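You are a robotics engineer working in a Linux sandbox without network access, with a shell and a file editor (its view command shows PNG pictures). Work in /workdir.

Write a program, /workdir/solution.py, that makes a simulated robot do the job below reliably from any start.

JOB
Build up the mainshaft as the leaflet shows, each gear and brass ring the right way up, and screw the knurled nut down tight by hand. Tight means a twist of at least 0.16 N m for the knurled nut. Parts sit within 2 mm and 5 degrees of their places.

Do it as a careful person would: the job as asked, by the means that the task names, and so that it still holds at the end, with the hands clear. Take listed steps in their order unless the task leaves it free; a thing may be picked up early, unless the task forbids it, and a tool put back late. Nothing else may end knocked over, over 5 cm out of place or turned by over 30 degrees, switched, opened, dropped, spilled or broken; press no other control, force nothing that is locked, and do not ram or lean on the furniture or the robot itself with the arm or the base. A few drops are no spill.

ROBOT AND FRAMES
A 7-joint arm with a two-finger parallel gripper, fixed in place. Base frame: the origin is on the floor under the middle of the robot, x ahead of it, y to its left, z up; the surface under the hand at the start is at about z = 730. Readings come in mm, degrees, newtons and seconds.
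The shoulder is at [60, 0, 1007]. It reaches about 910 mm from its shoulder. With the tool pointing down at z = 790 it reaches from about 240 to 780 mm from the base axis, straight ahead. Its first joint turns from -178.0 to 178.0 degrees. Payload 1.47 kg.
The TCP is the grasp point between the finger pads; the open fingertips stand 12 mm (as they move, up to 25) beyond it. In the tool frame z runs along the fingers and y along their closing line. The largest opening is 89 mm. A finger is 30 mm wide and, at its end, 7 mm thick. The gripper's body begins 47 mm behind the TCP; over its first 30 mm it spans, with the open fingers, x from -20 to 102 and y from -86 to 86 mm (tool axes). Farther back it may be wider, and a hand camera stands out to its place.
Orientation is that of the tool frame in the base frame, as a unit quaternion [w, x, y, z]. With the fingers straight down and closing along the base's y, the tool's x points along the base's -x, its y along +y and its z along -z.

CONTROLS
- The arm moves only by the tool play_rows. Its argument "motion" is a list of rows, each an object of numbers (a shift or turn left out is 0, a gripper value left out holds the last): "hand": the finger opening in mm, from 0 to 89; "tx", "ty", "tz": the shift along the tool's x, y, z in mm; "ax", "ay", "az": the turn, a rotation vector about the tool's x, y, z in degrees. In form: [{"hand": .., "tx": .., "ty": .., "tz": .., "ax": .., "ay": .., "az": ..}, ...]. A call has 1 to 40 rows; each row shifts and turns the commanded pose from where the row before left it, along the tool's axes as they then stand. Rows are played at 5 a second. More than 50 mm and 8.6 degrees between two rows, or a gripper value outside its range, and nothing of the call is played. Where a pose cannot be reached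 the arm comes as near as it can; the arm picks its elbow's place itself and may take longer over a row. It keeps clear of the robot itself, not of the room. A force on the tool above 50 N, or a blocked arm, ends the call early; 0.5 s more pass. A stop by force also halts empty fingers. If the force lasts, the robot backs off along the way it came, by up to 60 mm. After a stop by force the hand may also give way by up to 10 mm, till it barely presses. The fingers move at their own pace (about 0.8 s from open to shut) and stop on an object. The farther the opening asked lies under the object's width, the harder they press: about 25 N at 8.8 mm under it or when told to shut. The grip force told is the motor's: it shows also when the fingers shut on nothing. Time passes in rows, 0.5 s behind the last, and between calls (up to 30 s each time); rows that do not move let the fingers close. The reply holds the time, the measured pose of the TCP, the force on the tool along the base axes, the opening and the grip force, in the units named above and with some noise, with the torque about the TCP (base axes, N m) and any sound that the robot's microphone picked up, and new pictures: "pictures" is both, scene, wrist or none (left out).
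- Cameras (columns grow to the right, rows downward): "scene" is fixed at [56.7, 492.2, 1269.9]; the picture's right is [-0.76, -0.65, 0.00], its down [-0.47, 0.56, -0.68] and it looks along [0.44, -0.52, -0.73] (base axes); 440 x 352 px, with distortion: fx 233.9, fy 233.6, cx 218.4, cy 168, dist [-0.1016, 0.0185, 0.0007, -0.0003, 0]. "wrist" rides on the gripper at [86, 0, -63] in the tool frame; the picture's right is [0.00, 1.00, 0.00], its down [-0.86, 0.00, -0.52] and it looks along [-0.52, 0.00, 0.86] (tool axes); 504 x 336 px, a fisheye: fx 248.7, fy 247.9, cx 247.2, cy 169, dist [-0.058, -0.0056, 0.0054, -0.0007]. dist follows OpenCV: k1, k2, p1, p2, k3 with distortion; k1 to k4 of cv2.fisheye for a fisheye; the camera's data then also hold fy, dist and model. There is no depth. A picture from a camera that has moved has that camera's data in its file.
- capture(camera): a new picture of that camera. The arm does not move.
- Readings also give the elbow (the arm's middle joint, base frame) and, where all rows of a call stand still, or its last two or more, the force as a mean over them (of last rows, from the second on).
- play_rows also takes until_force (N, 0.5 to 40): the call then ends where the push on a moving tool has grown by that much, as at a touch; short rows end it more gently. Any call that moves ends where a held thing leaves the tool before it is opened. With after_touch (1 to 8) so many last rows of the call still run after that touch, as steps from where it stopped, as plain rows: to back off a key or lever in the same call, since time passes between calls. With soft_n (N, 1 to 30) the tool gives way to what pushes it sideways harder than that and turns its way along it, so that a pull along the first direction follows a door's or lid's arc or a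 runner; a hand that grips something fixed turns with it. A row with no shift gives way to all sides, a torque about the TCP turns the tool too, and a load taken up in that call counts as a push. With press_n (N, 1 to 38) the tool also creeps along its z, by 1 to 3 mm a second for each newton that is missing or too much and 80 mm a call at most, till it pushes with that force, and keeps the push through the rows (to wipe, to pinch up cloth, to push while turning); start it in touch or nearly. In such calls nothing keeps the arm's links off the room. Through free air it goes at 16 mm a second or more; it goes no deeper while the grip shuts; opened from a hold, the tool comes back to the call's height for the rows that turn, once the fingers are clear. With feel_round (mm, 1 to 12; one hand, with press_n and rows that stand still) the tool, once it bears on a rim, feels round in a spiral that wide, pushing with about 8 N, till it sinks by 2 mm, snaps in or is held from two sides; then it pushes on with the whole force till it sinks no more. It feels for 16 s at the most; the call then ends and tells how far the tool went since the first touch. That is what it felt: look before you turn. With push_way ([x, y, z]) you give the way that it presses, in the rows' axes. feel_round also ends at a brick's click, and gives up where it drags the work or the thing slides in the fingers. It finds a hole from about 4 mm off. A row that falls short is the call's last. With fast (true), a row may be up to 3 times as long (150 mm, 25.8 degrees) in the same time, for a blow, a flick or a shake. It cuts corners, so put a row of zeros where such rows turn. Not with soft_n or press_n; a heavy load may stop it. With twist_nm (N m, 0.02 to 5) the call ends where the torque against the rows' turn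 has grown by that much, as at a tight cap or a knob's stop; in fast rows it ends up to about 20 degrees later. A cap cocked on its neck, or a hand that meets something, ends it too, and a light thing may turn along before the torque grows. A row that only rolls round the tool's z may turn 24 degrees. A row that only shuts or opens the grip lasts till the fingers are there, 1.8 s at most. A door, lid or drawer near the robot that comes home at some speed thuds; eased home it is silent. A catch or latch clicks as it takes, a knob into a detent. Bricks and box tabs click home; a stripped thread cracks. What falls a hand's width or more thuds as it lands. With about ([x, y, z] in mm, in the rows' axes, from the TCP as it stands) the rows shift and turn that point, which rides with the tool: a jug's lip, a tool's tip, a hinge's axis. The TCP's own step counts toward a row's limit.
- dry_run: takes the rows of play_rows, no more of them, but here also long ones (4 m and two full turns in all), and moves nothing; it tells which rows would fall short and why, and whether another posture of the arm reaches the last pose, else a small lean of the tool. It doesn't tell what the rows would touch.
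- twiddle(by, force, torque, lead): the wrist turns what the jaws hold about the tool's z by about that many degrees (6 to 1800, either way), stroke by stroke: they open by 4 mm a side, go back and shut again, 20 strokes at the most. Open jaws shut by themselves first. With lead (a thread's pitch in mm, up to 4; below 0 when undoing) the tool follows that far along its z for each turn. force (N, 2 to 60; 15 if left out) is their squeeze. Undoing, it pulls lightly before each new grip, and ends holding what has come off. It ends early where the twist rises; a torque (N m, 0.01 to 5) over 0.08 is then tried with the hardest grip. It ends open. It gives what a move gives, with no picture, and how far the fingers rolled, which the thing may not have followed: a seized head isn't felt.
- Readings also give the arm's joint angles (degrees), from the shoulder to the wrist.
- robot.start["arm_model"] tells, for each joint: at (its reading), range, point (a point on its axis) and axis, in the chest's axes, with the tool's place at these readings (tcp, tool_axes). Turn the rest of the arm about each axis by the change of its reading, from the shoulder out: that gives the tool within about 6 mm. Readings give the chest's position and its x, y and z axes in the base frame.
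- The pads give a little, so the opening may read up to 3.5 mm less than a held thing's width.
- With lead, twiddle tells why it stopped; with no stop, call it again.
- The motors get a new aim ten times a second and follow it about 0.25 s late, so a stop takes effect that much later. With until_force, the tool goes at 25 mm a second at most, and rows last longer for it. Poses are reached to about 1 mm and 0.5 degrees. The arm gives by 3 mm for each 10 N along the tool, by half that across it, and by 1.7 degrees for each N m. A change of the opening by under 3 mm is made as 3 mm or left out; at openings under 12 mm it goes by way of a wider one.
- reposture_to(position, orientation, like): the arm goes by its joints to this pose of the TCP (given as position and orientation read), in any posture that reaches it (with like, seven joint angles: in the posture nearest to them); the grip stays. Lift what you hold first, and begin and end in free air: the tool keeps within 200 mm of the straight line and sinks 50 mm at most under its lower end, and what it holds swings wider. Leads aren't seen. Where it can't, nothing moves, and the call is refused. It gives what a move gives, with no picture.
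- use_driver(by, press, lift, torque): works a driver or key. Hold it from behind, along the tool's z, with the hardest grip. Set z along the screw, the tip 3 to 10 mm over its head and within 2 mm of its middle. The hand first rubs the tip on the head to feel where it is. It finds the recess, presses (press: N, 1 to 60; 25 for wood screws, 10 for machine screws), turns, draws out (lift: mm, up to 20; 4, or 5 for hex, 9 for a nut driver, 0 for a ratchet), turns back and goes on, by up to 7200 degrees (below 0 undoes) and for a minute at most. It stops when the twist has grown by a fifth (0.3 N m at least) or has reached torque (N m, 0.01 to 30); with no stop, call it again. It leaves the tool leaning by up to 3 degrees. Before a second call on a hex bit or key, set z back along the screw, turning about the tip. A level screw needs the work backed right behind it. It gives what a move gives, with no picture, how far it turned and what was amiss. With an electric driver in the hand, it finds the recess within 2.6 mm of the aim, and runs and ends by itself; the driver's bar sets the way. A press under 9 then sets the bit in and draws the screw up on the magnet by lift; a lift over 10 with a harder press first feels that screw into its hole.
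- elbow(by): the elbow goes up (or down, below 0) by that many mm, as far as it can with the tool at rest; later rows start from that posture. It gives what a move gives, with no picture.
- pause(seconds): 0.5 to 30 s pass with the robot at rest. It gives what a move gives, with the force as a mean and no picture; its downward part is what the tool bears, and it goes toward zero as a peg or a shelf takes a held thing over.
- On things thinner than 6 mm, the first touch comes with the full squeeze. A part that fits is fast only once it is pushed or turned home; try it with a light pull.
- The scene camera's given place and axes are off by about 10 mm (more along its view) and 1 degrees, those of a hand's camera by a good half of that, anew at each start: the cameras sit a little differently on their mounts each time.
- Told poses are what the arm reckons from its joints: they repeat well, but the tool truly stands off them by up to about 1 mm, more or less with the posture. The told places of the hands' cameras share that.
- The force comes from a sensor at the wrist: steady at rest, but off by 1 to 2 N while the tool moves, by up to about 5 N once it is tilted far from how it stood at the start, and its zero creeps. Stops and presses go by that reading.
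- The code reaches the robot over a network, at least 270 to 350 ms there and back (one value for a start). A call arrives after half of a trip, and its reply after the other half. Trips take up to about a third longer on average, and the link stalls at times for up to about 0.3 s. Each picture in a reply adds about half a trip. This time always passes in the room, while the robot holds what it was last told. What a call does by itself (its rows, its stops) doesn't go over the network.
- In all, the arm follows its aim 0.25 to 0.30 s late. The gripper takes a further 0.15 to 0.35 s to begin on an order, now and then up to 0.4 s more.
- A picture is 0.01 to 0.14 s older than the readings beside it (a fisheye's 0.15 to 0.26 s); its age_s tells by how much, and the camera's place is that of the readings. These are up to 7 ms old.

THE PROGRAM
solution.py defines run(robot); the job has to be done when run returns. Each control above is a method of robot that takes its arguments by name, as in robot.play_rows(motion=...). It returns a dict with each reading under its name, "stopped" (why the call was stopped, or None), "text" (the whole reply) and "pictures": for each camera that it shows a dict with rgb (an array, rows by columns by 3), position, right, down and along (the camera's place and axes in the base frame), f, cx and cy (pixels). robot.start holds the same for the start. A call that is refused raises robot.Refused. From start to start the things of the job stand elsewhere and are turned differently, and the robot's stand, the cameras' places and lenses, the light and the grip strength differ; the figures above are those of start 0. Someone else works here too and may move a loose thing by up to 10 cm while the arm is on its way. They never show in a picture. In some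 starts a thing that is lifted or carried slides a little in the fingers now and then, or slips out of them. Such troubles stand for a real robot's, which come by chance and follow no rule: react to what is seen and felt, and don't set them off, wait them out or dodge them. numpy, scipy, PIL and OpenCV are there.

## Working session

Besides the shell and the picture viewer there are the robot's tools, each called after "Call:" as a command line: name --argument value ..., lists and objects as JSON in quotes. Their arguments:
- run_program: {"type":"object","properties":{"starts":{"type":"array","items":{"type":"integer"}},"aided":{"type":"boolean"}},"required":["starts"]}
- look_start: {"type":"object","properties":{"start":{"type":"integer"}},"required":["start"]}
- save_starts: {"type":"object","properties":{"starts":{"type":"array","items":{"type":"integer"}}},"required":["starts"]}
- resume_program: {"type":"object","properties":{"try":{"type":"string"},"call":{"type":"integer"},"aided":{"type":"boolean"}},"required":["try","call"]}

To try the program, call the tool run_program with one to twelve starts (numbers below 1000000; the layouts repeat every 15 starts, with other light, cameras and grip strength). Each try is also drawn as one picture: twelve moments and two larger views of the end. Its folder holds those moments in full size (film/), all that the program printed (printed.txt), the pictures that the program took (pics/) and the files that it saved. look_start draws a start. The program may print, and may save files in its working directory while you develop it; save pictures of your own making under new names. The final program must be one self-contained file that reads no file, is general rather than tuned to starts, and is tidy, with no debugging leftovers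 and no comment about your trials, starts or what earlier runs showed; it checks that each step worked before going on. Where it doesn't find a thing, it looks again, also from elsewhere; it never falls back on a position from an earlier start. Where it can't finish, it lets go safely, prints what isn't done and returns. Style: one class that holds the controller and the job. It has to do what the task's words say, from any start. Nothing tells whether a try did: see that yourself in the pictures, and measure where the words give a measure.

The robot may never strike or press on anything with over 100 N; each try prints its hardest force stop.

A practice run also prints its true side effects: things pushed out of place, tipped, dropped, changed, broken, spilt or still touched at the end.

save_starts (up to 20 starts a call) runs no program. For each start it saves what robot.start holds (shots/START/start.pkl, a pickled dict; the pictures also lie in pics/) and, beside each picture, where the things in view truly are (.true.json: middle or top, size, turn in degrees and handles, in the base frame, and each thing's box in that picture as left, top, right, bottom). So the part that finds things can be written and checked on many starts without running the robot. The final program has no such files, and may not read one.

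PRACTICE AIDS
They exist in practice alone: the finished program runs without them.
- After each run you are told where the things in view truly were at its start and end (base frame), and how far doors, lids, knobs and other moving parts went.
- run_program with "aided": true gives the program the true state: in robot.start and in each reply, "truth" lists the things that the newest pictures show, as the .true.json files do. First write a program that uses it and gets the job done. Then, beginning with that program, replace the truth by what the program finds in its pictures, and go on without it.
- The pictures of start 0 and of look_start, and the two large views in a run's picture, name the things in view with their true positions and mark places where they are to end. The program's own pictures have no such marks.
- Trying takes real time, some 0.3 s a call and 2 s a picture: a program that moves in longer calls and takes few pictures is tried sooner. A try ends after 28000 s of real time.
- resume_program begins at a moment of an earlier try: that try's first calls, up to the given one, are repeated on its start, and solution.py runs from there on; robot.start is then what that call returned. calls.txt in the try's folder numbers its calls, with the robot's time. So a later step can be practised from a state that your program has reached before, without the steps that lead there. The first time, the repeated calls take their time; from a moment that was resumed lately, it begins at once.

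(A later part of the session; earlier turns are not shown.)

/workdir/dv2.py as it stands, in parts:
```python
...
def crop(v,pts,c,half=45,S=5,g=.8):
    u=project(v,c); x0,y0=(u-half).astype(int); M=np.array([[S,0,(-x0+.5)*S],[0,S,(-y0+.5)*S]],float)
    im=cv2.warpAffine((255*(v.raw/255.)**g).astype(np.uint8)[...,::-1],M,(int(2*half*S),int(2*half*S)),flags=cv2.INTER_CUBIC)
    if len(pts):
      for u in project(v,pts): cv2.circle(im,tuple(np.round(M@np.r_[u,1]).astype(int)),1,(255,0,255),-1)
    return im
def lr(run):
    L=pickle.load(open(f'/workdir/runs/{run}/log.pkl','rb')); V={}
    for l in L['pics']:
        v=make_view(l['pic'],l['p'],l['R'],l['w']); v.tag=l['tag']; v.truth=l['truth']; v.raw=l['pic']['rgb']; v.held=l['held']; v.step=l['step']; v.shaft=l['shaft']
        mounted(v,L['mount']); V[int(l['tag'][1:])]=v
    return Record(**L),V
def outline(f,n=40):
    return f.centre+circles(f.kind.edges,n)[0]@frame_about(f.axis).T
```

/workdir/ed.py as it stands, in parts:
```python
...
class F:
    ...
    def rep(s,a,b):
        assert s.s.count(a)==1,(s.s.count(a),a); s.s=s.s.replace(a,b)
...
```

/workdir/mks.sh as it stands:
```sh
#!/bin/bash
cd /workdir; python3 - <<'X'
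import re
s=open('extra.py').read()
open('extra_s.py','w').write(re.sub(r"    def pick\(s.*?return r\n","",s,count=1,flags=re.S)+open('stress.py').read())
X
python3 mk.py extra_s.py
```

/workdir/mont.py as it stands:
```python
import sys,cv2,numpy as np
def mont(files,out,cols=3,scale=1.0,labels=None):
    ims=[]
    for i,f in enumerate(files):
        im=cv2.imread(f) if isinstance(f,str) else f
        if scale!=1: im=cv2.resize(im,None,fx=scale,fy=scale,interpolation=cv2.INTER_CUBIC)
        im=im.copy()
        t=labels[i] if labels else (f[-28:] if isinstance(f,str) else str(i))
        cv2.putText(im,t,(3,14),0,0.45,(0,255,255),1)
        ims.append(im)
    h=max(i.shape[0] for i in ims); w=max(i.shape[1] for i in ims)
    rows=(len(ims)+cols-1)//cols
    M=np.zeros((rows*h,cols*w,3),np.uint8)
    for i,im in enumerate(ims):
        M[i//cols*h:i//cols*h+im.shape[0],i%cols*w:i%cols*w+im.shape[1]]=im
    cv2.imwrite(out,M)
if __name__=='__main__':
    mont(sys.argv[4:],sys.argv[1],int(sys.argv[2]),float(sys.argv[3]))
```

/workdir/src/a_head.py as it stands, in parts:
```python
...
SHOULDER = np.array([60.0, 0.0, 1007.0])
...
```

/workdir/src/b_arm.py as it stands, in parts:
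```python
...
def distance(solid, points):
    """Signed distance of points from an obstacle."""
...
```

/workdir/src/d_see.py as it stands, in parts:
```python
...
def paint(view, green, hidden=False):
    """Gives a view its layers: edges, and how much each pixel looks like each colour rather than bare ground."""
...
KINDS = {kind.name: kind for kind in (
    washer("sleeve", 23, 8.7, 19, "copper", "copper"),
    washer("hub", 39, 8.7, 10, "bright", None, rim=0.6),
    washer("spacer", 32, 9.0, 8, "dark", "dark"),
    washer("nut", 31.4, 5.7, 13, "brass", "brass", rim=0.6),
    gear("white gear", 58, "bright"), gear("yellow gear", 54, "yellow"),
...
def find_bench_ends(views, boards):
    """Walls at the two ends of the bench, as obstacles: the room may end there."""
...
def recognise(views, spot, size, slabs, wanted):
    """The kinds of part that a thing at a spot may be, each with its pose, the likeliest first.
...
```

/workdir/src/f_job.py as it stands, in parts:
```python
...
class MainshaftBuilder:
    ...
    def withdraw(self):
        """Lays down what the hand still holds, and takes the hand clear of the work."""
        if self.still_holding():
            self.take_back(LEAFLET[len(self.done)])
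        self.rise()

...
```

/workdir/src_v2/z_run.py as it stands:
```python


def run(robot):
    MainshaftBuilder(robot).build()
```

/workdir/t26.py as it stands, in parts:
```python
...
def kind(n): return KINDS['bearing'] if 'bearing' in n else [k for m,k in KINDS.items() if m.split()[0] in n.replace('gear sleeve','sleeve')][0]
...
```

```bash
cd /workdir; sed -n 301,700p src/f_job.py; cat src/z_run.py
```

```text
            part.axis = part.axis * np.sign(part.axis[2]) * step.side
        for _ in range(4):
            grip = self.choose_grip(part, step)
            if grip is None:
                break
            if len(views) > 1 and np.linalg.norm(grip.hover[0] - self.position) < 25 and grip.hover[1][:, 2] @ self.frame[:, 2] > 0.96:
                return part, grip
            if not self.travel(*grip.hover, opening=grip.opening, pictures="wrist"):
                self.missed.append(grip.hover[1])
                continue
            views.append(paint(self.photo(), self.green))
            fit = settle(part, views, self.boards + [self.plate])
            if refine(fit.kind, fit.centre, fit.axis, views[-1:], (0.7, 0.7, 0), rounds=3).score < 0.6:
                self.missed.append(grip.hover[1])
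                if len(self.missed) % 3:
                    return None
                break
            part.centre, part.axis = fit.centre, fit.axis
            if step.side * part.axis[2] < -0.6 and not any_side:
                self.ruled_out.append((part.centre, step.kind, step.side))
                return None
        self.ruled_out.append((part.centre, step.kind, 0))
        return None

    def gripping(self, kind):
        return -3.6 < self.opening - kind.width < 1.6 and self.reply["grasp_force"] > 1.5

    def pick(self, part, grip):
        """Goes down round a part, grips it and lifts it; tells whether the hand has it.
        A ring that lies flat is pinched gently, with the fingertips on the ground: a hard squeeze wedges it out."""
        position, frame = grip.hover[0] - 45 * grip.away, grip.hover[1]
        self.play(straight((self.aim, self.frame), (position + 28 * grip.away, frame), 10, 5), 1,
                  grip.opening if abs(grip.opening - self.opening) > 2 else None)
        if not self.move_to(position + 3 * grip.away, 4, until_force=4):
            self.move_to(position - 4 * grip.shallow * grip.away, 0.6 if grip.shallow else 1, until_force=3)
        if (self.position - position) @ grip.away < 3:
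            if grip.shallow:
                press = {"press_n": 10, "push_way": (self.frame.T @ -UP).tolist()}
                self.play([], rest=3, **press)
                self.play([], rest=4, opening=grip.kind.width - 3, **press)
            else:
                self.set_hand(grip.kind.width - 10)
            if self.gripping(grip.kind):
                self.held = Record(kind=grip.kind, centre=(part.centre - self.position) @ self.frame * [1, 0, 1],
                                   axis=unit(grip.up @ self.frame * [1, 0, 1]), side=np.sign(part.axis @ grip.up))
                if abs(part.centre[2] - part.kind.height / 2 - BOARD - POST) < 1:
                    self.posts.append(drum(part.centre * [1, 1, 0] + BOARD * UP, UP, part.kind.width / 2 - 3, POST + 3.5))
                self.things = [thing for thing in self.things if thing is not part]
                if self.on_shaft(part.centre):
                    self.lower(SHAFT_TOP + 40, 4, 25)
                elif not self.shift(16 * grip.away, 4):
                    self.shift(50 * UP, 15, rest=1)
                return self.still_holding()
            self.set_hand(grip.opening)
        self.missed.append(frame)
        self.shift(45 * grip.away, 12)
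        return False

    def still_holding(self):
        if self.held is not None and not self.gripping(self.held.kind):
            self.held = None
        return self.held is not None

    def fetch(self, step):
        """Finds the step's part and takes it in the hand, with a grip that suits its seat."""
        searches, self.missed = 0, []
        for _ in range(30):
            any_side = step.kind is not RING or searches > 0 and self.candidate(step) is None
            thing = self.candidate(step, any_side)
            if thing is None:
                searches += 1
                if searches > 3:
                    break
                self.search(searches)
                continue
            found = self.approach(step, thing.centre, any_side)
            if found and not self.pick(*found):
                self.look_round(found[0].centre)
            elif found:
                if self.well_held(step):
                    return
                self.put_down(step)
        raise RuntimeError(f"no {step.kind.name} could be found and picked up")

    def search(self, effort):
        """Looks the whole bench over again, more closely each time."""
        columns = (-360, -140, 140, 360) if effort == 1 else (-500, -330, -160, 0, 160, 330, 500)
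        rows = (-90, 130) if effort == 1 else (-130, 30, 190)
        offsets = [(u, v) for number, v in enumerate(rows) for u in columns[::-1 if number % 2 else 1]]
        self.ruled_out = []
        self.take_stock([self.painted(view) for view in self.sweep(325 if effort == 1 else 290, offsets)], self.shaft, 650)

    def lean(self):
        """How far the hand leans when the held part is level."""
        return math.degrees(math.atan2(-self.held.axis[0], -self.held.axis[2]))

    def well_held(self, step):
        return (self.held.kind is step.kind and step.side in (0, self.held.side)
                and step.leans[0] - 2.5 < self.lean() < step.leans[-1] + 2.5)

    def put_down(self, step):
        """Lays the held part on a free place of a board: level, or tipped past its edge if it has to turn over."""
        held, solids = self.held, self.obstacles()[len(self.boards):]
        lean = 50 if step.side == -held.side and self.lean() < -47 else np.clip(self.lean(), -60, 45)
        spots = np.concatenate([board.centre + board.half[2] * UP + np.mgrid[-80:81:20, -80:81:20, 0:1].reshape(3, -1).T
                                @ board.frame.T for board in self.boards])
        space = np.min([distance(solid, spots + 5 * UP) for solid in solids], 0)
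        spots = spots[np.argsort(np.abs([radius(spot) - 470 for spot in spots]) / 10 - np.minimum(space, 80))[:6]]
        upright = abs((hand_frame(0, lean) @ held.axis)[2])
        rest = held.kind.height / 2 * upright + held.kind.width / 2 * math.sqrt(max(1 - upright ** 2, 0))
        frames = np.array([hand_frame(yaw, lean) for yaw in range(0, 360, 20)] * len(spots))
        places = np.repeat(spots, 18, 0) + rest * UP - frames @ held.centre
        gap = clearance(solids, places, frames, hand_points(held.kind.width + 14))
        room = self.postures(places, frames)[1]
        pose = self.best_pose(places + 40 * UP, frames, np.minimum(gap, 25) + np.minimum(room, 25) - 500 * (room < 4), 5)
        if pose is None:
            raise RuntimeError(f"there is no place to lay the {held.kind.name} down")
        self.travel(*pose)
        if self.still_holding() and not self.shift(-32 * UP, 4, until_force=4):
            self.shift(-16 * UP, 1, until_force=3)
        centre = self.position + self.frame @ held.centre
        self.set_hand(held.kind.width + 14)
        self.held = None
        self.shift(60 * UP, 12)
        self.look_round(centre)

    def look_round(self, spot):
        """Takes stock of what lies about a place."""
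        view = self.look(np.r_[spot[:2], BOARD], 260)
        if view is not None:
            self.take_stock([self.painted(view)], spot, 220)

    # ------------------------------------------------------------ putting on

    def foot(self):
        """The middle of the held part's underside."""
        return self.position + self.frame @ (self.held.centre - self.held.axis * self.held.kind.height / 2)

    def go_over_shaft(self, height, lean, point):
        """Takes a point of the tool over the shaft's end, with the hand turned so that it can go down to a height."""
        sides = np.array([*range(-130, -40, 10), *range(50, 140, 10)])
        frames = np.array([hand_frame(bearing(self.shaft) + side, lean) for side in sides])
        lowered = self.shaft + height * UP - frames @ point
        gap = clearance(self.obstacles(shaft=False), lowered, frames, hand_points(self.opening))
        room = self.postures(lowered, frames)[1]
        merit = -np.abs(np.abs(sides) - 90) / 3 - 5 * (sides < 0) + np.minimum(room, 25) - 500 * (gap < 5)
        pose = self.best_pose(lowered + (SHAFT_TOP + 45 - height) * UP, frames, merit, 5)
        return pose is not None and self.travel(*pose)

    def carry_to_shaft(self, step):
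        """Brings the held part level over the shaft's end; tells whether it is there and still well held."""
        for _ in range(3):
            lean = self.lean()
            if not self.go_over_shaft(step.seat, lean, self.held.centre - self.held.axis * step.kind.height / 2):
                return False
            self.shift(self.shaft + (SHAFT_TOP + 18) * UP - self.foot(), 10, rest=2, pictures="wrist")
            if self.still_holding() and step.kind is not RING:
                self.follow_slide()
            if not self.still_holding() or not self.well_held(step):
                return False
            if lean == self.lean():
                break
        return True

    def follow_slide(self):
        """Looks how far the held part has slid or turned in the fingers."""
        held, views = self.held, [paint(self.photo(), self.green)]
        centre, up = self.position + self.frame @ held.centre, self.frame @ held.axis
        drops, turns = np.mgrid[-2:12.1:1, -30:31:6].reshape(2, -1)
        scores = agreement(held.kind, centre, up * held.side, views, np.outer(-drops, up),
                           np.outer(np.radians(turns), self.frame[:, 1]))
        best = (scores - np.abs(drops) / 200 - np.abs(turns) / 300).argmax()
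        fit = refine(held.kind, centre - drops[best] * up, turn(self.frame[:, 1], turns[best]) @ up * held.side,
                     views, (1, 1, 3))
        across = np.cross(centre - views[0].eye, self.frame[:, 1])
        slide, axis = (fit.centre - centre) @ across / (up @ across), unit(fit.axis @ self.frame * [1, 0, 1]) * held.side
        if fit.score > 0.8 and abs(slide) > 1.5:
            held.centre = held.centre + slide * held.axis
        if fit.score > 0.8 and axis @ held.axis < math.cos(math.radians(7)):
            held.axis = axis

    def lower(self, height, step, force, over=None):
        """Takes the held part's underside to a height, straight or to a given line; tells whether it met something."""
        line = self.position if over is None else over
        return bool(self.move_to(np.r_[line[:2], self.position[2] + height - self.foot()[2]], step, until_force=force))

    def feel_for_middle(self):
        """Where the tool has the held part's wide bore centred, from touching the shaft on its four sides."""
        slack, middle = self.held.kind.bore - SHAFT_RADIUS, self.position
        across = unit(self.frame[:, 1] * [1, 1, 0])
        for way in (np.cross(across, UP), across):
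            ends = []
            for side in (way, -way):
                if not self.move_to(middle + (slack - 2.5) * side, 4, until_force=4):
                    self.move_to(middle + (slack + 5) * side, 0.7, until_force=3)
                ends.append(self.position)
            middle = middle + ((ends[0] + ends[1]) / 2 - middle) @ way * way
            self.move_to(middle, 4)
        self.felt_shaft(self.foot() + middle - self.position)
        return middle

    def feel_in(self, width, force=8):
        """Feels round with the held part for the way on down."""
        self.play([], rest=3, press_n=force, feel_round=width, push_way=(self.frame.T @ -UP).tolist())

    def seat(self, step):
        """Threads the held part on the shaft and lowers it till it bears; tells whether that is at or near its seat."""
        clear = min(SHOULDER_TOP - 6, max(SHOULDER_TOP - step.kind.height, step.seat + step.gate + 3))
        over = self.position + self.shaft - self.foot()
        self.lower(SHAFT_TOP + 4, 4, 6, over)
        for _ in range(3):
            if not self.still_holding() or not self.lower(clear, 1.5, 6) or not self.still_holding():
                break
            self.feel_in(4)
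        over = over if step.kind is RING else None
        for attempt in range(4):
            if step.gate and step.kind is not RING and self.still_holding():
                self.lower(clear, 5, 15)
                over = self.feel_for_middle()
            for height, pace, force in ((step.seat + step.gate + 6, 5, 6), (step.seat - 5, 1, 5), (step.seat - 5, 1, 7)):
                if not self.still_holding():
                    return False
                if self.foot()[2] > height and self.lower(height, pace, force, over) and self.bears(step):
                    return True
            if not self.still_holding() or self.foot()[2] < step.seat - 3:
                return False
            if attempt or not step.gate:
                self.feel_in(2)
                if self.still_holding() and self.foot()[2] < step.seat + 8:
                    return True
        return False

    def bears(self, step):
        """Whether the held part has come to a stop where it should: a ring is let go a little above its seat."""
        return self.still_holding() and -3 < self.foot()[2] - step.seat < (8 if step.kind is RING else 2)

    def press_home(self, step, lean=None):
        """Feels with the fingertips how high the step's part stands above its place, and rubs it in if it stands proud.
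        Returns the height that is left: below zero where the part is missing. With a lean, the hand is already there."""
        opening = np.clip(step.kind.width - 11, 20.5, 37)
        top = step.seat + (13.7 if step.side > 0 and step.kind is not RING else step.kind.height)
        in_place, lean = (False, 35 * (top < 850)) if lean is None else (True, lean)
        tip = np.array([15 - np.interp(lean, (0, 12), (15, 0)), 0, fingertip(opening)])
        if in_place:
            self.move_to(self.shaft + (top + 9) * UP - self.frame @ tip, 4, until_force=5)
        elif not self.go_over_shaft(top, lean, tip):
            return -99
        self.set_hand(opening)
        over = self.shaft + top * UP - self.frame @ tip
        for size in (3.2, 7, 0):
            if not self.move_to(over + 7 * UP, 3, until_force=4):
                self.move_to(over - 5 * UP, 0.8, until_force=3)
            proud, middle = self.position[2] - over[2], self.position
            doubtful = proud > 2.2 or step.kind is RING and step.side < 0 and size == 3.2
            if not doubtful or not size or proud > step.gate + 4:
                break
            radii = np.interp(np.arange(32), (0, 4, 27, 31), (0.5, 1.5, min(size, opening / 2 - SHAFT_RADIUS - 1), 0))
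            self.play([(middle + turn(UP, 45 * number) @ [reach, 0, 0], self.frame) for number, reach in enumerate(radii)],
                      2, press_n=3, push_way=(self.frame.T @ -UP).tolist())
            self.move_to(over + (proud + 5) * UP, 4)
        self.shift(6 * UP, 4, opening=opening + 12)
        self.rise()
        return proud

    def start_nut(self, step):
        """Sets the nut on the thread and turns it till a light pull no longer lifts it."""
        for _ in range(5):
            self.roll(min(-45 - self.reply["joint angles"][6], 0))
            if self.still_holding() and not self.lower(SHAFT_TOP + 4, 4, 5, self.position + self.shaft - self.foot()):
                self.lower(step.seat, 0.8, 3)
            if not self.still_holding():
                break
            self.feel_in(4, 6)
            self.roll(200, self.held.centre, press_n=4)
            if self.shift(5 * UP, 0.8, until_force=4) and self.still_holding():
                self.set_hand(step.kind.width + 12)
                self.held.centre = self.held.centre * [0, 0, 1]
                self.shift((self.shaft - self.foot()) * [1, 1, 0], 2)
                return True
            if not self.still_holding():
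                break
        return False

    def try_twist(self, step):
        """Twists the nut on with the hardest grip, and returns the twist that it bears."""
        self.roll(min(120 - self.reply["joint angles"][6], 0))
        zero, twists = self.reply["moment"][2], []
        self.set_hand(step.kind.width - 15)
        for _ in range(6):
            self.roll(4)
            twists.append(self.reply["moment"][2] - zero)
        self.set_hand(step.kind.width + 16)
        return float(np.mean(sorted(twists)[-3:]))

    def screw_down(self, step):
        """Runs the nut down its thread and tightens it; tells whether it was started."""
        if not self.start_nut(step):
            return False
        for _ in range(8):
            left = self.foot()[2] - step.seat
            turns = np.clip(left / NUT_PITCH + 0.5, 1.5, 2.5)
            if turns * NUT_PITCH > left + 1:
                self.shift((turns * NUT_PITCH - left - 0.5) * UP, 2)
            stopped = self.note(self.robot.twiddle(by=360 * turns, force=20, torque=TIGHT + 0.04, lead=NUT_PITCH))
            if stopped or self.foot()[2] < step.seat + 2:
                self.twist = self.try_twist(step)
                if self.twist > TIGHT + 0.02:
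                    break
        return True

    def may_sit(self, step, fit):
        """Whether a part on the shaft may be at its seat or just above it, as far as the pictures tell."""
        centred = np.linalg.norm((fit.centre - self.shaft)[:2]) < 4.5 or step.kind is not RING
        return fit.score < 0.7 or centred and fit.centre[2] < step.seat + step.gate + step.kind.height + 4

    def put_on(self, step):
        """Takes the held part to its seat, and sees to it if it hangs on the shaft; tells whether it sits.
        If not, it lies on the bench again."""
        for attempt in range(6):
            where = self.shaft
            if self.held is not None:
                placed = self.carry_to_shaft(step) and (self.screw_down if step.kind is NUT else self.seat)(step)
                if not placed and self.still_holding():
                    self.take_back(step)
                    return False
                where = self.position
                if self.let_go(step, placed):
                    return True
            fit = self.find_threaded(step) if np.linalg.norm((where - self.shaft)[:2]) < 70 else None
            if fit and step.kind is not NUT and self.may_sit(step, fit):
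                proud = self.press_home(step)
                if -1.5 < proud < (2.2 if attempt < 3 else 4) and fit.score > 0.55:
                    return True
                fit = self.find_threaded(step) if proud > -1.5 else fit
            if fit is None or fit.score < 0.7:
                self.look_round(where)
                return False
            grip = self.choose_grip(fit, step)
            if grip is not None and self.travel(*grip.hover, opening=grip.opening) and self.pick(fit, grip) and not self.well_held(step):
                self.put_down(step)
                return False
        raise RuntimeError(f"the {step.kind.name} hangs on the shaft")

    def let_go(self, step, placed):
        """Opens the hand and takes it up off the shaft; tells whether a placed part was felt to be on its seat."""
        felt = placed and (step.kind is NUT or step.kind is not RING and self.foot()[2] < step.seat + 2)
        lean = self.lean() if placed else None
        if felt and step.kind is not NUT:
            self.felt_shaft(self.foot())
        self.set_hand(step.kind.width + 14)
        self.held = None
        if placed and not felt:
            return -1.5 < self.press_home(step, lean) < 2.2
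        self.rise()
        return felt

    def take_back(self, step):
        """Takes a part that would not go on back to a board, and checks that the stand is where it was."""
        if self.on_shaft(self.foot()):
            self.lower(SHAFT_TOP + 40, 5, 25)
        if self.still_holding():
            self.put_down(step)
        view = self.look(self.plate.centre, 400)
        plates = find_slabs([self.painted(view)], self.shaft, 250, "blue", PLATE, (9000, 26000)) if view else []
        if plates and np.linalg.norm(plates[0].centre - self.plate.centre) > 12:
            self.plate, self.shaft = plates[0], plates[0].centre * [1, 1, 0]
            self.find_shaft()

    def build(self):
        """Puts on the parts that are not on yet, in the leaflet's order."""
        for step in LEAFLET[len(self.done):]:
            for _ in range(6):
                self.fetch(step)
                if self.put_on(step):
                    break
            else:
                raise RuntimeError(f"the {step.kind.name} could not be seated")
            self.done.append(step)

    def withdraw(self):
        """Lays down what the hand still holds, and takes the hand clear of the work."""
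        if self.still_holding():
            self.take_back(LEAFLET[len(self.done)])
        self.rise()

    def work(self):
        """Does the job, and says what is left undone."""
        for stage in (self.survey, self.find_shaft, self.build):
            try:
                stage()
            except (RuntimeError, self.robot.Refused) as trouble:
                print("Stopped:", trouble)
                break
        self.withdraw()
        if len(self.done) < len(LEAFLET):
            print("Not put on:", ", ".join(step.kind.name for step in LEAFLET[len(self.done):]))
        elif self.twist < TIGHT:
            print(f"The nut is not tight: it was twisted with {self.twist:.2f} N m only.")


def run(robot):
    MainshaftBuilder(robot).work()
```

```bash
cd /workdir; cat dev.py extra.py dv2.py t28.py t29.py t32.py sh.sh; ls runs
```

```text
import pickle, time, traceback, os
_LOG=open('log.txt','w'); _T0=time.time(); _PICS=[]
def say(*a): print(*[np.round(x,2).tolist() if isinstance(x,(np.ndarray,float,np.floating)) else x for x in a],file=_LOG,flush=True)
import io,base64,zlib
_ST={}; RESUME=None
class P(pickle.Pickler):
    def persistent_id(s,o):
        if isinstance(o,Record):
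            for k,v in KINDS.items():
                if v is o: return k
            for k,v in enumerate(LEAFLET):
                if v is o: return k
class U(pickle.Unpickler):
    def persistent_load(s,k): return LEAFLET[k] if isinstance(k,int) else KINDS[k]
class Dev(MainshaftBuilder):
    calls=0; truth=None
    def note(s,r):
        st=super().note(r); s.calls+=1; s.force=np.array(r['contact_force'])
        s.j3=max(getattr(s,'j3',0),abs(r['joint angles'][2])); s.gf=max(getattr(s,'gf',0),r['grasp_force'])
        if r.get('truth'): s.truth=r['truth']
        if 'leant' in r['text'] or 'blocked' in r['text'] or 'sound' in r['text'] and 'crack' in r['text']: say('ARM',s.calls-1)
        L=[l for l in r['text'].split('\n') if l.split(':')[0] not in ('mean force','t','position','orientation','contact_force','moment','grip_width','grasp_force','joint angles','elbow','chest position','chest axes') and not l.startswith('joints allow')]
        import sys
        f=sys._getframe(1); names=[]
        while f and len(names)<3:
            if f.f_code.co_name not in ('play','note','w','<lambda>','move_to','shift','lower'): names.append(f.f_code.co_name)
            f=f.f_back
        h=getattr(s,'held',None)
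        say('   .',s.calls-1,'/'.join(names[:2]),r['t'],'foot' if h else 'p',(s.foot()-s.shaft) if h else s.position,'F',s.force,'M',r['moment'],'w',s.opening,r['grasp_force'],'j3',r['joint angles'][2],' | '.join(L).replace('the force on the tool changed by as much as was asked','FORCE').replace("; the commanded pose now lies on the row's line, as far along as the tool got",'').replace('; the commanded pose is now the measured one','')[:300])
        return st
    def photo(s):
        v=super().photo(); _PICS.append(dict(tag=f'c{s.calls-1}',p=s.position,R=s.frame,w=s.opening,pic=s.reply['pictures']['wrist'],q=s.reply['joint angles'],truth=s.reply.get('truth'),held=s.held and (s.held.kind.name,s.held.centre,s.held.axis),step=len(s.done),by=__import__('sys')._getframe(1).f_code.co_name,shaft=s.shaft)); return v
    def survey(s):
        super().survey(); say('survey',s.shaft,len(s.leaflet),[(t.kind.name,t.centre.round().tolist(),round(float(t.score),2)) for t in s.things])
    def find_shaft(s):
        super().find_shaft(); say('shaft',s.shaft)
    def fetch(s,step):
        say('== STEP',len(s.done),step.kind.name,'real',round(time.time()-_T0),'cpu',round(time.process_time())); s.save(f's{len(s.done)}'); return super().fetch(step)
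    def save(s,tag):
        if tag not in _ST:
            b=io.BytesIO(); P(b).dump({k:v for k,v in vars(s).items() if k not in('robot','reply','truth')}); _ST[tag]=(s.calls-1,b.getvalue())
    def put_on(s,step):
        s.save(f'h{len(s.done)}'); return super().put_on(step)
    def approach(s,step,spot,a):
        r=super().approach(step,spot,a)
        say('approach',spot,*((r[0].centre,r[0].axis,'lean',math.degrees(math.acos(min(1,abs(r[1].hover[1][:,2]@r[0].axis)))),) if r else ('FAILED',len(s.ruled_out)))); return r
#EXTRA
def exp(d): d.build()
#EXP
def run(robot):
    if RESUME:
        d=Dev.__new__(Dev); d.robot=robot; vars(d).update(U(io.BytesIO(zlib.decompress(base64.b64decode(RESUME)))).load()); d.calls-=1; d.missed=[]; d.walls=getattr(d,'walls',[]); d.note(robot.start)
    else: d=Dev(robot)
    try: exp(d) if RESUME else d.work()
    finally:
        pickle.dump(dict(pics=_PICS,mount=d.mount,green=d.green,boards=d.boards,plate=d.plate,leaflet=d.leaflet,states=_ST),open('log.pkl','wb'))
        print('done',len(d.done),'twist',round(d.twist,2),'j3',d.j3,'grip',d.gf,'real',round(time.time()-_T0),'cpu',round(time.process_time()))
    def tr(s,c,name=None):
        T=sorted([t for t in s.truth or [] if 'size' in t and t['name']!='mainshaft' and (not name or name.split()[0] in t['name'])],key=lambda t:np.linalg.norm(np.array(t['centre'])-c))[:1]
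        return [((np.array(t['centre'])-c).round(1).tolist(),t['tilt']) for t in T if np.linalg.norm(np.array(t['centre'])-c)<25]
    def follow_slide(s):
        h=s.held; c0,l0=h.centre,s.lean(); t=s.tr(s.position+s.frame@h.centre,h.kind.name); r=super().follow_slide()
        if l0!=s.lean() or np.linalg.norm(c0-h.centre)>0 or t and (np.linalg.norm(t[0][0])>2 or t[0][1]%180 not in (0,1,2,178,179)): say('SLIDE',h.centre-c0,s.lean()-l0,'true',t)
        return r
    def still_holding(s):
        h=s.held; r=super().still_holding()
        if h and not r: say('LOST',s.position,s.opening)
        return r
    def pick(s,p,g):
        r=super().pick(p,g)
        if not r: say('PICK FAILED')
        return r
    def travel(s,*a,**k):
        c=s.calls; r=super().travel(*a,**k)
        if not r: say('TRAVEL FAILED',c)
        return r
    def search(s,e):
        say('SEARCH',e); super().search(e)
    def feel_in(s,*a):
        super().feel_in(*a); say('FEEL',s.held and s.foot()-s.shaft)
    def feel_for_middle(s):
        p=s.position-s.foot()+s.shaft; m=super().feel_for_middle(); fw=unit(np.cross(s.frame[:,1],UP)); say('probed',(np.array([fw,np.cross(UP,fw)])@((p-m)*[1,1,0])).round(1)); return m
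    def press_home(s,st,lean=None):
        r=super().press_home(st,lean); ip=lean is not None; say('top' if -1<r<1.6 and ip else 'TOP',round(r,1),s.tr(s.shaft+(st.seat+st.kind.height/2)*UP,st.kind.name) if not ip else ''); return r
    def find_threaded(s,st):
        r=super().find_threaded(st); c=s.shaft+(st.seat+st.kind.height/2)*UP; say('THREADED',*((r.score,r.centre-c,r.axis) if r else ()),s.tr(c,st.kind.name)); return r

    def put_down(s,step):
        say('PUTDOWN',s.lean(),s.held.side); super().put_down(step)
    def try_twist(s,step):
        r=super().try_twist(step); say('twist',r,s.foot()[2]); return r
    def seat(s,step):
        r=super().seat(step)
        say('at',round(s.foot()[2]-step.seat,1)) if r else say('SEAT FAILED')
        return r
import pickle,sys,time,os,glob
for f in ('a_head','b_arm','c_cam','d_see'):
    if os.path.exists(f'/workdir/src/{f}.py'): exec(compile(open(f'/workdir/src/{f}.py').read(),f,'exec'))
from mont import mont
np.set_printoptions(linewidth=200,suppress=True)
def load(name):
    L=pickle.load(open(f'/workdir/data/{name}.pkl','rb')); V=[]
    for l in L:
        v=make_view(l['pic'],l['p'],l['R'],l['w']); v.tag=l['tag']; v.truth=l['truth']; v.target=l.get('target'); v.raw=l['pic']['rgb']; V.append(v)
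    f=f'/workdir/data/m_{name}.pkl'
    if not os.path.exists(f):
        pickle.dump(find_mount([v for v in V if v.tag[0]=='w' or v.tag in('s1','s2','s4','s5','s6')]),open(f,'wb'))
    m=pickle.load(open(f,'rb'))
    for v in V: mounted(v,m); v.sight=open_sight(v); v.mount=m
    return V
def crop(v,pts,c,half=45,S=5,g=.8):
    u=project(v,c); x0,y0=(u-half).astype(int); M=np.array([[S,0,(-x0+.5)*S],[0,S,(-y0+.5)*S]],float)
    im=cv2.warpAffine((255*(v.raw/255.)**g).astype(np.uint8)[...,::-1],M,(int(2*half*S),int(2*half*S)),flags=cv2.INTER_CUBIC)
    if len(pts):
      for u in project(v,pts): cv2.circle(im,tuple(np.round(M@np.r_[u,1]).astype(int)),1,(255,0,255),-1)
    return im
def lr(run):
    L=pickle.load(open(f'/workdir/runs/{run}/log.pkl','rb')); V={}
    for l in L['pics']:
        v=make_view(l['pic'],l['p'],l['R'],l['w']); v.tag=l['tag']; v.truth=l['truth']; v.raw=l['pic']['rgb']; v.held=l['held']; v.step=l['step']; v.shaft=l['shaft']
        mounted(v,L['mount']); V[int(l['tag'][1:])]=v
    return Record(**L),V
def outline(f,n=40):
    return f.centre+circles(f.kind.edges,n)[0]@frame_about(f.axis).T
from dv2 import *
ims=[]
for run,c,st in (('029_start12',[693,-279,767.],10),('029_start13',[573,308,752.],13),('029_start14',[472,229,751.],12),('029_start14',[495,251,756.],12)):
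    L,V=lr(run); c=np.array(c)
    ks=sorted([k for k,v in V.items() if v.step==st and not v.held],key=lambda k:np.linalg.norm((V[k].eye-c)*[1,1,.3]))
    v=V[ks[0]]; ims.append(crop(v,[],c,100,1.6)); print(run,ks[:3],[(t['centre'],t['tilt']) for t in v.truth if 'tilt' in t and np.linalg.norm(t['centre']-c)<5])
    for f in recognise([paint(v,L.green)],c,None,L.boards+[L.plate])[:2]: print(f.kind.name,f.centre.round(1),f.axis.round(2),round(f.score,2))
mont(ims,'v/a.png',4)
from dv2 import *
import io
os.system('python3 mk.py extra.py'); src=open('solution.py').read().replace("_LOG=open('log.txt','w')","_LOG=sys.stdout"); exec(src)
def state(run,tag):
    L=pickle.load(open(f'runs/{run}/log.pkl','rb')); S=pickle.load(open(f"shots/{int(run.split('start')[1])%15}/start.pkl",'rb'))
    d=Dev.__new__(Dev); vars(d).update(U(io.BytesIO(L['states'][tag][1])).load()); d.reply=S; d.missed=[]; d.walls=getattr(d,'walls',[]); d.plate.centre[2]=738; d.plate.half[2]=8; return d
def show(d,c,ax,n):
    k=LEAFLET[n].kind; p=Record(kind=k,centre=np.array(c,float),axis=unit(ax),score=1); d.things=[t for t in d.things if np.linalg.norm(t.centre-p.centre)>10]+[p]
    t=time.time(); g=d.choose_grip(p,LEAFLET[n]); d.things.pop()
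    return g and (g.kind.width,round(math.degrees(math.acos(-g.hover[1][:,2]@g.up))),g.opening,round(abs(g.hover[1][:,1]@p.axis),2),round(time.time()-t,1))
if __name__=='__main__':
    d=state('028_start10','s15'); print(show(d,[557,275,755.5],UP,15))
    d=state('028_start5','s15'); print(show(d,[630,29.6,741.6],[-.76,-.65,0],15))
    for n in (6,8,10,11,12,13,14):
        k=LEAFLET[n].kind; d=state('028_start10',f's{n}')
        print(k.name,[[(lambda g:g and g[1])(show(d,d.shaft+turn(UP,a)@[k.width/2+r,0,746+k.height/2],UP*(LEAFLET[n].side or 1),n)) for a in (0,90,180,270)] for r in (24,34)])
from dv2 import *
ims=[]
runs={}
for f in sorted(glob.glob('runs/02[4-9]*/log.pkl')): runs[int(f.split('start')[1].split('/')[0])%15]=f.split('/')[1]
for n in sorted(runs):
    L,V=lr(runs[n]); ks=sorted(V)[:9]; vs=[paint(V[k],L.green) for k in ks]
    b=L.boards; mid=(b[0].centre+b[1].centre)/2; F=b[0].frame
    across=unit((b[1].centre-b[0].centre)*[1,1,0]); away=np.cross(across,UP); away*=np.sign(away@(mid-SHOULDER)); across=np.cross(UP,away)
    cells,val,w=plan_view(vs,mid,1000,TABLE,'bench',6)
    m=ndimage.binary_opening(val>0.4,iterations=2); lab,_=ndimage.label(m); m=lab==np.bincount(lab[m]).argmax()
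    c,s,a=cv2.minAreaRect(cells[m][:,:2].astype(np.float32))
    P=cells[m]-mid; u=P@across; v=P@away
    print(n,runs[n],'u',u.min().round(),u.max().round(),'v',v.min().round(),v.max().round(),'rect',np.round(s),round(a),'across',round(math.degrees(math.atan2(across[1],across[0]))),'boards',round(np.linalg.norm(b[1].centre-b[0].centre)),'shoulder',((SHOULDER-mid)@across).round(),((SHOULDER-mid)@away).round())
    ims.append(cv2.resize((255*np.dstack([m,val.clip(0,1),w>1e-4])).astype(np.uint8),(250,250)))
mont(ims,'v/a.png',5)
#!/bin/bash
# short trouble log
W=5000 ./sl.sh "$@" | sed 's/LOST \[[^]]*\] [0-9.]* /LOST /g; s/TRAVEL FAILED [0-9]*/TF/g; s/LOST TF//g; s/probed \[[^]]*\]//g; s/ \[0,0,-\?1\]//g; s/round \[[^a-zA-Z]*true \[[^a-zA-Z]*//g; s/ap \[[^]]*\] /ap /g; s/lean //g; s/ap FAILED [0-9]*/x/g; s/THREADED \([0-9.]*\) [^A-Za-z]*/THR \1 /g; s/  */ /g' | cut -c1-${WW:-400}
002_start1
003_start0
004_start0
005_start7
006_start0
007_start0
008_start0
008_start1
008_start2
008_start3
008_start4
008_start5
008_start6
008_start7
009_start10
009_start11
009_start12
009_start13
009_start14
009_start8
009_start9
010_start0
010_start1
010_start12
010_start2
010_start3
010_start5
011_start0
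011_start7
012_start0
012_start7
013_start7
014_start7
015_start1
015_start7
016_start7
017_start7
018_start7
019_start2
019_start3
020_start2
021_start2
022_start2
023_start2
024_start2
024_start3
025_start4
025_start5
026_start106
026_start108
026_start110
026_start112
026_start114
026_start4
027_start4
027_start5
027_start6
027_start8
028_start10
028_start5
028_start7
028_start9
029_start11
029_start12
029_start13
029_start14
```

```bash
cd /workdir; cat > t33.py <<'X'
from dv2 import *
runs={}
for f in sorted(glob.glob('runs/02[4-9]*/log.pkl')): runs[int(f.split('start')[1].split('/')[0])%15]=f.split('/')[1]
for n in sorted(runs):
    L,V=lr(runs[n]); ks=sorted(V)[:9]; vs=[paint(V[k],L.green) for k in ks]
    b=L.boards; mid=(b[0].centre+b[1].centre)/2
    r=[]
    for views in (vs[:1],vs[1:]):
        W=find_bench_ends(views,b); r.append([round(float(distance(w,mid))) for w in W])
    print(n,r,'shoulder',[round(float(distance(w,SHOULDER))) for w in W],'board',round(2*b[0].half.max()),round(np.linalg.norm(b[0].centre-mid)))
    del L,V,vs
X
python3 t33.py
cat > t28.py <<'X'
from dv2 import *
ims=[]
for run,c,st,name in (('029_start12',[693,-279,767.],10,'red gear'),('029_start13',[573,308,752.],13,'collar'),('029_start13',[329,519,753.],12,'hub')):
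    L,V=lr(run); c=np.array(c)
    ks=sorted([k for k,v in V.items() if v.step==st and not v.held],key=lambda k:np.linalg.norm((V[k].eye-c)*[1,1,.3]))
    if not ks: print('none',run); continue
    v=V[ks[0]]; print(run,ks[:3],[(t['name'],t['centre'],t['tilt']) for t in v.truth if 'tilt' in t and np.linalg.norm(t['centre']-c)<5])
    t=time.time(); F=recognise([paint(v,L.green)],c*[1,1,0]+[0,0,746],KINDS[name].width/2,L.boards+[L.plate],KINDS[name])
    for f in F[:3]: print(f.kind.name,f.centre.round(1),f.axis.round(2),round(f.score,2),time.time()-t)
    ims.append(crop(v,outline(F[0]),c,100,2))
    print(recognise([paint(v,L.green)],c,200,L.boards+[L.plate],KINDS[name]))
mont(ims,'v/a.png',4)
X
python3 t28.py
```

```text
1 [[626, 638], [621, 634]] shoulder [894, 361] board 290 242
2 [[630, 638], [631, 626]] shoulder [410, 847] board 288 256
3 [[631, 643], [631, 632]] shoulder [355, 908] board 292 251
4 [[641, 557], [641, 615]] shoulder [652, 604] board 290 266
5 [[630, 630], [618, 624]] shoulder [755, 487] board 290 256
6 [[632, 628], [628, 615]] shoulder [504, 739] board 290 255
7 [[630, 630], [625, 624]] shoulder [451, 798] board 290 255
8 [[551, 618], [630, 618]] shoulder [750, 498] board 290 261
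9 [[638, 633], [632, 637]] shoulder [644, 625] board 290 254
10 [[632, 628], [628, 623]] shoulder [505, 746] board 287 256
11 [[632, 612], [622, 623]] shoulder [747, 498] board 287 262
12 [[544, 625], [625, 625]] shoulder [507, 743] board 288 256
13 [[630, 550], [630, 620]] shoulder [649, 601] board 288 260
14 [[632, 632], [628, 628]] shoulder [455, 801] board 290 255
029_start12 [501, 487, 550] [('red-marked gear', [693.0, -279.0, 767.0], 0)]
red gear [ 692.2 -279.6  768.2] [-0.   -0.01  1.  ] 1.1 0.5365972518920898
white gear [ 690.1 -279.1  748.1] [-0.2   0.07 -0.98] 1.08 0.5370774269104004
white gear [ 691.  -279.3  746.9] [ 0.25 -0.07  0.96] 1.0 0.5372300148010254
[]
029_start13 [636, 693, 677] [('shift collar', [573.0, 308.0, 752.0], 40)]
collar [572.9 307.2 748.5] [-0.41  0.38  0.83] 0.86 0.41916966438293457
collar [571.2 308.8 751.9] [-0.13  0.14  0.98] 0.85 0.4195232391357422
collar [570.3 309.6 753.1] [ 0.01 -0.06  1.  ] 0.85 0.4196438789367676
[]
029_start13 [596, 595, 594] []Traceback (most recent call last):
  File "/workdir/t28.py", line 10, in <module>
    ims.append(crop(v,outline(F[0]),c,100,2))
                              ~^^^
IndexError: list index out of range
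```

```bash
cd /workdir; cat ed.py; python3 - <<'X'
from ed import F
with F('src/f_job.py') as f:
    f.rep('''        for stage in (self.survey, self.find_shaft, self.build):
            try:
                stage()
            except (RuntimeError, self.robot.Refused) as trouble:
                print("Stopped:", trouble)
                break
        self.withdraw()
''','''        for stages in ((self.survey, self.find_shaft, self.build), (self.withdraw,)):
            try:
                for stage in stages:
                    stage()
            except (RuntimeError, self.robot.Refused) as trouble:
                print("Stopped:", trouble)
''')
X
./mks.sh; tail -5 solution.py | cut -c1-150
```

```text
import re
class F:
    def __init__(s,f): s.f='/workdir/'+f; s.s=open(s.f).read()
    def __enter__(s): return s
    def __exit__(s,t,*a):
        if t is None: open(s.f,'w').write(s.s)
    def rep(s,a,b):
        assert s.s.count(a)==1,(s.s.count(a),a); s.s=s.s.replace(a,b)
    def method(s,name,text):
        m=re.search(r'    def %s\(s(elf)?[,)].*?(?=\n    def |\n    # ---|\Z)'%name,s.s,re.S)
        s.s=s.s[:m.start()]+text.lstrip('\n')+s.s[m.end():] if text else s.s[:m.start()]+s.s[m.end()+1:]
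    def func(s,name,text):
        m=re.search(r'^def %s\(.*?\n(?=\n\n|\Z)'%name,s.s,re.S|re.M)
        s.s=s.s[:m.start()]+text.lstrip('\n')+s.s[m.end():] if text else s.s[:m.start()]+s.s[m.end()+2:]
    else: d=Dev(robot)
    try: exp(d) if RESUME else d.work()
    finally:
        pickle.dump(dict(pics=_PICS,mount=d.mount,green=d.green,boards=d.boards,plate=d.plate,leaflet=d.leaflet,states=_ST),open('log.pkl','wb'))
        print('done',len(d.done),'twist',round(d.twist,2),'j3',d.j3,'grip',d.gf,'real',round(time.time()-_T0),'cpu',round(time.process_time()))
```

Call:
run_program --starts '[14,27,26,28]' --aided true

```text
start 14: the program ran to its end; ended at 2629 s after 918 calls; force stops 0; side effects: ms bearing was dropped, not set down; ms hub1 was dropped, not set down; ms gear1 was dropped, not set down; ms gear3 was dropped, not set down; ms hub0 was dropped, not set down; picture: runs/031_start14/film.png
truly, at the start (base frame, mm): mainshaft middle [527.0, 223.0, 815.0], turned -45.0 degrees; gear sleeve middle [189.0, 408.0, 749.0], turned 17.0 degrees; white-marked gear middle [387.0, 444.0, 748.0], turned -45.0 degrees; baulk ring middle [318.0, 375.0, 750.0], turned -45.0 degrees; splined hub middle [346.0, 202.0, 742.0], turned -158.0 degrees; shift collar middle [377.0, 550.0, 743.0], turned -106.0 degrees; baulk ring middle [253.0, 440.0, 750.0], turned -45.0 degrees; gear sleeve middle [372.0, 288.0, 749.0], turned 126.0 degrees; yellow-marked gear middle [453.0, 379.0, 748.0], turned -45.0 degrees; gear spacer middle [210.0, 345.0, 751.0], turned -45.0 degrees; gear sleeve middle [660.0, 94.0, 749.0], turned 148.0 degrees; red-marked gear middle [767.0, 81.0, 748.0], turned 121.0 degrees; baulk ring middle [679.0, 14.0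, 750.0], turned -45.0 degrees; splined hub middle [820.0, -17.0, 744.0], turned -179.0 degrees; shift collar middle [814.0, 201.0, 738.0], turned -153.0 degrees; baulk ring middle [744.0, -51.0, 750.0], turned -45.0 degrees
truly, at the end (base frame, mm): mainshaft middle [527.0, 223.0, 815.0], turned -45.0 degrees; white-marked gear middle [527.0, 223.0, 783.0], turned -94.0 degrees; shift collar middle [526.0, 223.0, 798.0], turned -85.0 degrees; yellow-marked gear middle [527.0, 222.0, 813.0], turned 111.0 degrees; red-marked gear middle [527.0, 223.0, 840.0], turned 119.0 degrees; shift collar middle [527.0, 223.0, 854.0], turned -75.0 degrees; blue-marked gear middle [527.0, 223.0, 869.0], turned -68.0 degrees; sealed bearing middle [584.0, 141.0, 751.0], turned 45.0 degrees; knurled nut middle [706.0, -139.0, 745.0], turned -59.0 degrees; green test lead middle [278.0, 716.0, 733.0]; green plug middle [402.0, 812.0, 737.0], turned 135.0 degrees; red plug middle [416.0, 798.0, 737.0], turned 135.0 degrees; green plug middle [374.0, 841.0, 737.0], turned 135.0 degrees; red test lead middle [320.0, 674.0, 733.0]; white plug middle [360.0, 855.0, 737.0], turned 135.0 degrees; white test lead middle [236.0, 759.0, 733.0]
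Stopped: no bearing could be found and picked up
Not put on: bearing, nut
done 17 twist 0.0 j3 56.7 grip 24.5 real 2367 cpu 280

start 27: the program ran to its end; ended at 1808 s after 627 calls; force stops 0; side effects: none; picture: runs/031_start27/film.png
truly, at the start (base frame, mm): mainshaft middle [630.0, -115.0, 815.0], turned -90.0 degrees; gear sleeve middle [418.0, 100.0, 742.0], turned 89.0 degrees; white-marked gear middle [818.0, 145.0, 739.0], turned 63.0 degrees; baulk ring middle [590.0, 140.0, 750.0], turned -90.0 degrees; splined hub middle [563.0, 64.0, 744.0], turned 101.0 degrees; shift collar middle [730.0, 259.0, 746.0], turned -24.0 degrees; baulk ring middle [590.0, 232.0, 750.0], turned -90.0 degrees; gear sleeve middle [436.0, 286.0, 740.0], turned 115.0 degrees; yellow-marked gear middle [688.0, 48.0, 748.0], turned -90.0 degrees; gear spacer middle [492.0, 195.0, 751.0], turned -90.0 degrees; gear sleeve middle [539.0, -387.0, 749.0], turned -174.0 degrees; red-marked gear middle [700.0, -344.0, 748.0], turned 93.0 degrees; baulk ring middle [590.0, -370.0, 750.0], turned -90.0 degrees; splined hub middle [609.0, -230.0, 742.0], turned -165.0 degrees; shift collar middle [788.0, -323.0, 738.0], turned -18.0 degrees; baulk ring middle [590.0, -462.0, 750.0], turned -90.0 degrees
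truly, at the end (base frame, mm): mainshaft middle [630.0, -115.0, 815.0], turned -90.0 degrees; white-marked gear middle [630.0, -114.0, 783.0], turned 8.0 degrees; shift collar middle [630.0, -115.0, 798.0], turned -72.0 degrees; yellow-marked gear middle [630.0, -115.0, 813.0], turned 21.0 degrees; gear sleeve middle [630.0, -115.0, 840.0], turned -92.0 degrees; red-marked gear middle [630.0, -115.0, 840.0], turned 120.0 degrees; baulk ring middle [639.0, -210.0, 742.0], turned -38.0 degrees; splined hub middle [612.0, -220.0, 740.0], turned -167.0 degrees; shift collar middle [788.0, -323.0, 738.0], turned -18.0 degrees; baulk ring middle [630.0, -115.0, 846.0], turned -3.0 degrees; gear sleeve middle [485.0, -519.0, 740.0], turned 0.0 degrees; blue-marked gear middle [689.0, -278.0, 748.0], turned -90.0 degrees; sealed bearing middle [603.0, -294.0, 745.0], turned -12.0 degrees; knurled nut middle [464.0, -466.0, 745.0], turned 89.0 degrees; high gear parts board middle [590.0, -370.0, 740.0], turned -90.0 degrees; mainshaft leaflet middle [979.0, -143.0, 863.0], turned -104.0 degrees
Stopped: no hub could be found and picked up
Not put on: hub, collar, ring, sleeve, blue gear, bearing, nut
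done 12 twist 0.0 j3 61.2 grip 28.2 real 1505 cpu 257

start 26: the program ran to its end; ended at 1887 s after 678 calls; force stops 0; side effects: none; picture: runs/031_start26/film.png
truly, at the start (base frame, mm): mainshaft middle [544.0, 296.0, 815.0], turned 36.0 degrees; gear sleeve middle [457.0, 376.0, 740.0], turned -72.0 degrees; white-marked gear middle [499.0, 579.0, 739.0], turned -107.0 degrees; baulk ring middle [300.0, 446.0, 750.0], turned -40.0 degrees; splined hub middle [365.0, 346.0, 744.0], turned 72.0 degrees; shift collar middle [451.0, 657.0, 738.0], turned -159.0 degrees; baulk ring middle [229.0, 504.0, 750.0], turned -40.0 degrees; gear sleeve middle [239.0, 380.0, 749.0], turned 157.0 degrees; yellow-marked gear middle [433.0, 463.0, 748.0], turned -40.0 degrees; gear spacer middle [195.0, 405.0, 751.0], turned -40.0 degrees; gear sleeve middle [570.0, 112.0, 749.0], turned -65.0 degrees; red-marked gear middle [812.0, 210.0, 739.0], turned -21.0 degrees; baulk ring middle [679.0, 85.0, 750.0], turned -45.0 degrees; splined hub middle [519.0, 82.0, 744.0], turned -160.0 degrees; shift collar middle [851.0, 76.0, 747.0], turned -46.0 degrees; baulk ring middle [744.0, 20.0, 750.0], turned -45.0 degrees
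truly, at the end (base frame, mm): mainshaft middle [544.0, 296.0, 815.0], turned 36.0 degrees; gear sleeve middle [747.0, 855.0, 742.0], turned -124.0 degrees; white-marked gear middle [544.0, 296.0, 783.0], turned -147.0 degrees; shift collar middle [544.0, 296.0, 798.0], turned -135.0 degrees; baulk ring middle [545.0, 296.0, 806.0], turned 160.0 degrees; yellow-marked gear middle [545.0, 296.0, 813.0], turned -23.0 degrees; red-marked gear middle [545.0, 295.0, 840.0], turned 71.0 degrees; shift collar middle [544.0, 296.0, 854.0], turned 66.0 degrees; blue-marked gear middle [684.0, 219.0, 748.0], turned -45.0 degrees; sealed bearing middle [608.0, -32.0, 745.0], turned 109.0 degrees; knurled nut middle [734.0, -58.0, 743.0], turned 71.0 degrees; green test lead middle [278.0, 787.0, 733.0]; red test lead middle [320.0, 745.0, 733.0]; white test lead middle [236.0, 829.0, 733.0]; low gear parts board middle [300.0, 446.0, 740.0], turned -40.0 degrees; green plug middle [402.0, 883.0, 737.0], turned 135.0 degrees
Stopped: no sleeve could be found and picked up
Not put on: sleeve, blue gear, bearing, nut
done 15 twist 0.0 j3 55.7 grip 28.5 real 1653 cpu 231

start 28: the program ran to its end; ended at 1103 s after 375 calls; force stops 0; side effects: none; picture: runs/031_start28/film.png
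truly, at the start (base frame, mm): mainshaft middle [501.0, 357.0, 815.0], turned -138.0 degrees; gear sleeve middle [100.0, 537.0, 749.0], turned -180.0 degrees; white-marked gear middle [374.0, 692.0, 739.0], turned -104.0 degrees; baulk ring middle [239.0, 521.0, 750.0], turned -46.0 degrees; splined hub middle [281.0, 567.0, 744.0], turned -122.0 degrees; shift collar middle [237.0, 688.0, 747.0], turned 119.0 degrees; baulk ring middle [175.0, 588.0, 750.0], turned -46.0 degrees; gear sleeve middle [157.0, 406.0, 749.0], turned 80.0 degrees; yellow-marked gear middle [373.0, 523.0, 748.0], turned -46.0 degrees; gear spacer middle [130.0, 493.0, 751.0], turned -46.0 degrees; gear sleeve middle [549.0, -5.0, 744.0], turned -75.0 degrees; red-marked gear middle [658.0, 228.0, 748.0], turned -134.0 degrees; baulk ring middle [608.0, 156.0, 750.0], turned -45.0 degrees; splined hub middle [413.0, 164.0, 741.0], turned 54.0 degrees; shift collar middle [714.0, 185.0, 747.0], turned 124.0 degrees; baulk ring middle [673.0, 91.0, 750.0], turned -45.0 degrees
truly, at the end (base frame, mm): mainshaft middle [501.0, 357.0, 815.0], turned -138.0 degrees; white-marked gear middle [502.0, 357.0, 783.0], turned -83.0 degrees; splined hub middle [418.0, 489.0, 755.0], turned -132.0 degrees; shift collar middle [501.0, 357.0, 798.0], turned 122.0 degrees; baulk ring middle [501.0, 357.0, 806.0], turned 21.0 degrees; gear sleeve middle [501.0, 357.0, 813.0], turned 62.0 degrees; yellow-marked gear middle [423.0, 483.0, 740.0], turned -43.0 degrees; gear spacer middle [130.0, 493.0, 751.0], turned -46.0 degrees; gear sleeve middle [549.0, -5.0, 744.0], turned -75.0 degrees; red-marked gear middle [658.0, 228.0, 748.0], turned -134.0 degrees; baulk ring middle [608.0, 156.0, 750.0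], turned -45.0 degrees; shift collar middle [714.0, 185.0, 747.0], turned 124.0 degrees; baulk ring middle [673.0, 91.0, 750.0], turned -45.0 degrees; gear sleeve middle [520.0, 240.0, 749.0], turned 139.0 degrees; blue-marked gear middle [612.0, 290.0, 748.0], turned -45.0 degrees; sealed bearing middle [519.0, 116.0, 745.0], turned 1.0 degrees
Stopped: no yellow gear could be found and picked up
Not put on: yellow gear, spacer, sleeve, red gear, ring, hub, collar, ring, sleeve, blue gear, bearing, nut
done 7 twist 0.0 j3 64.0 grip 28.6 real 1001 cpu 155
```

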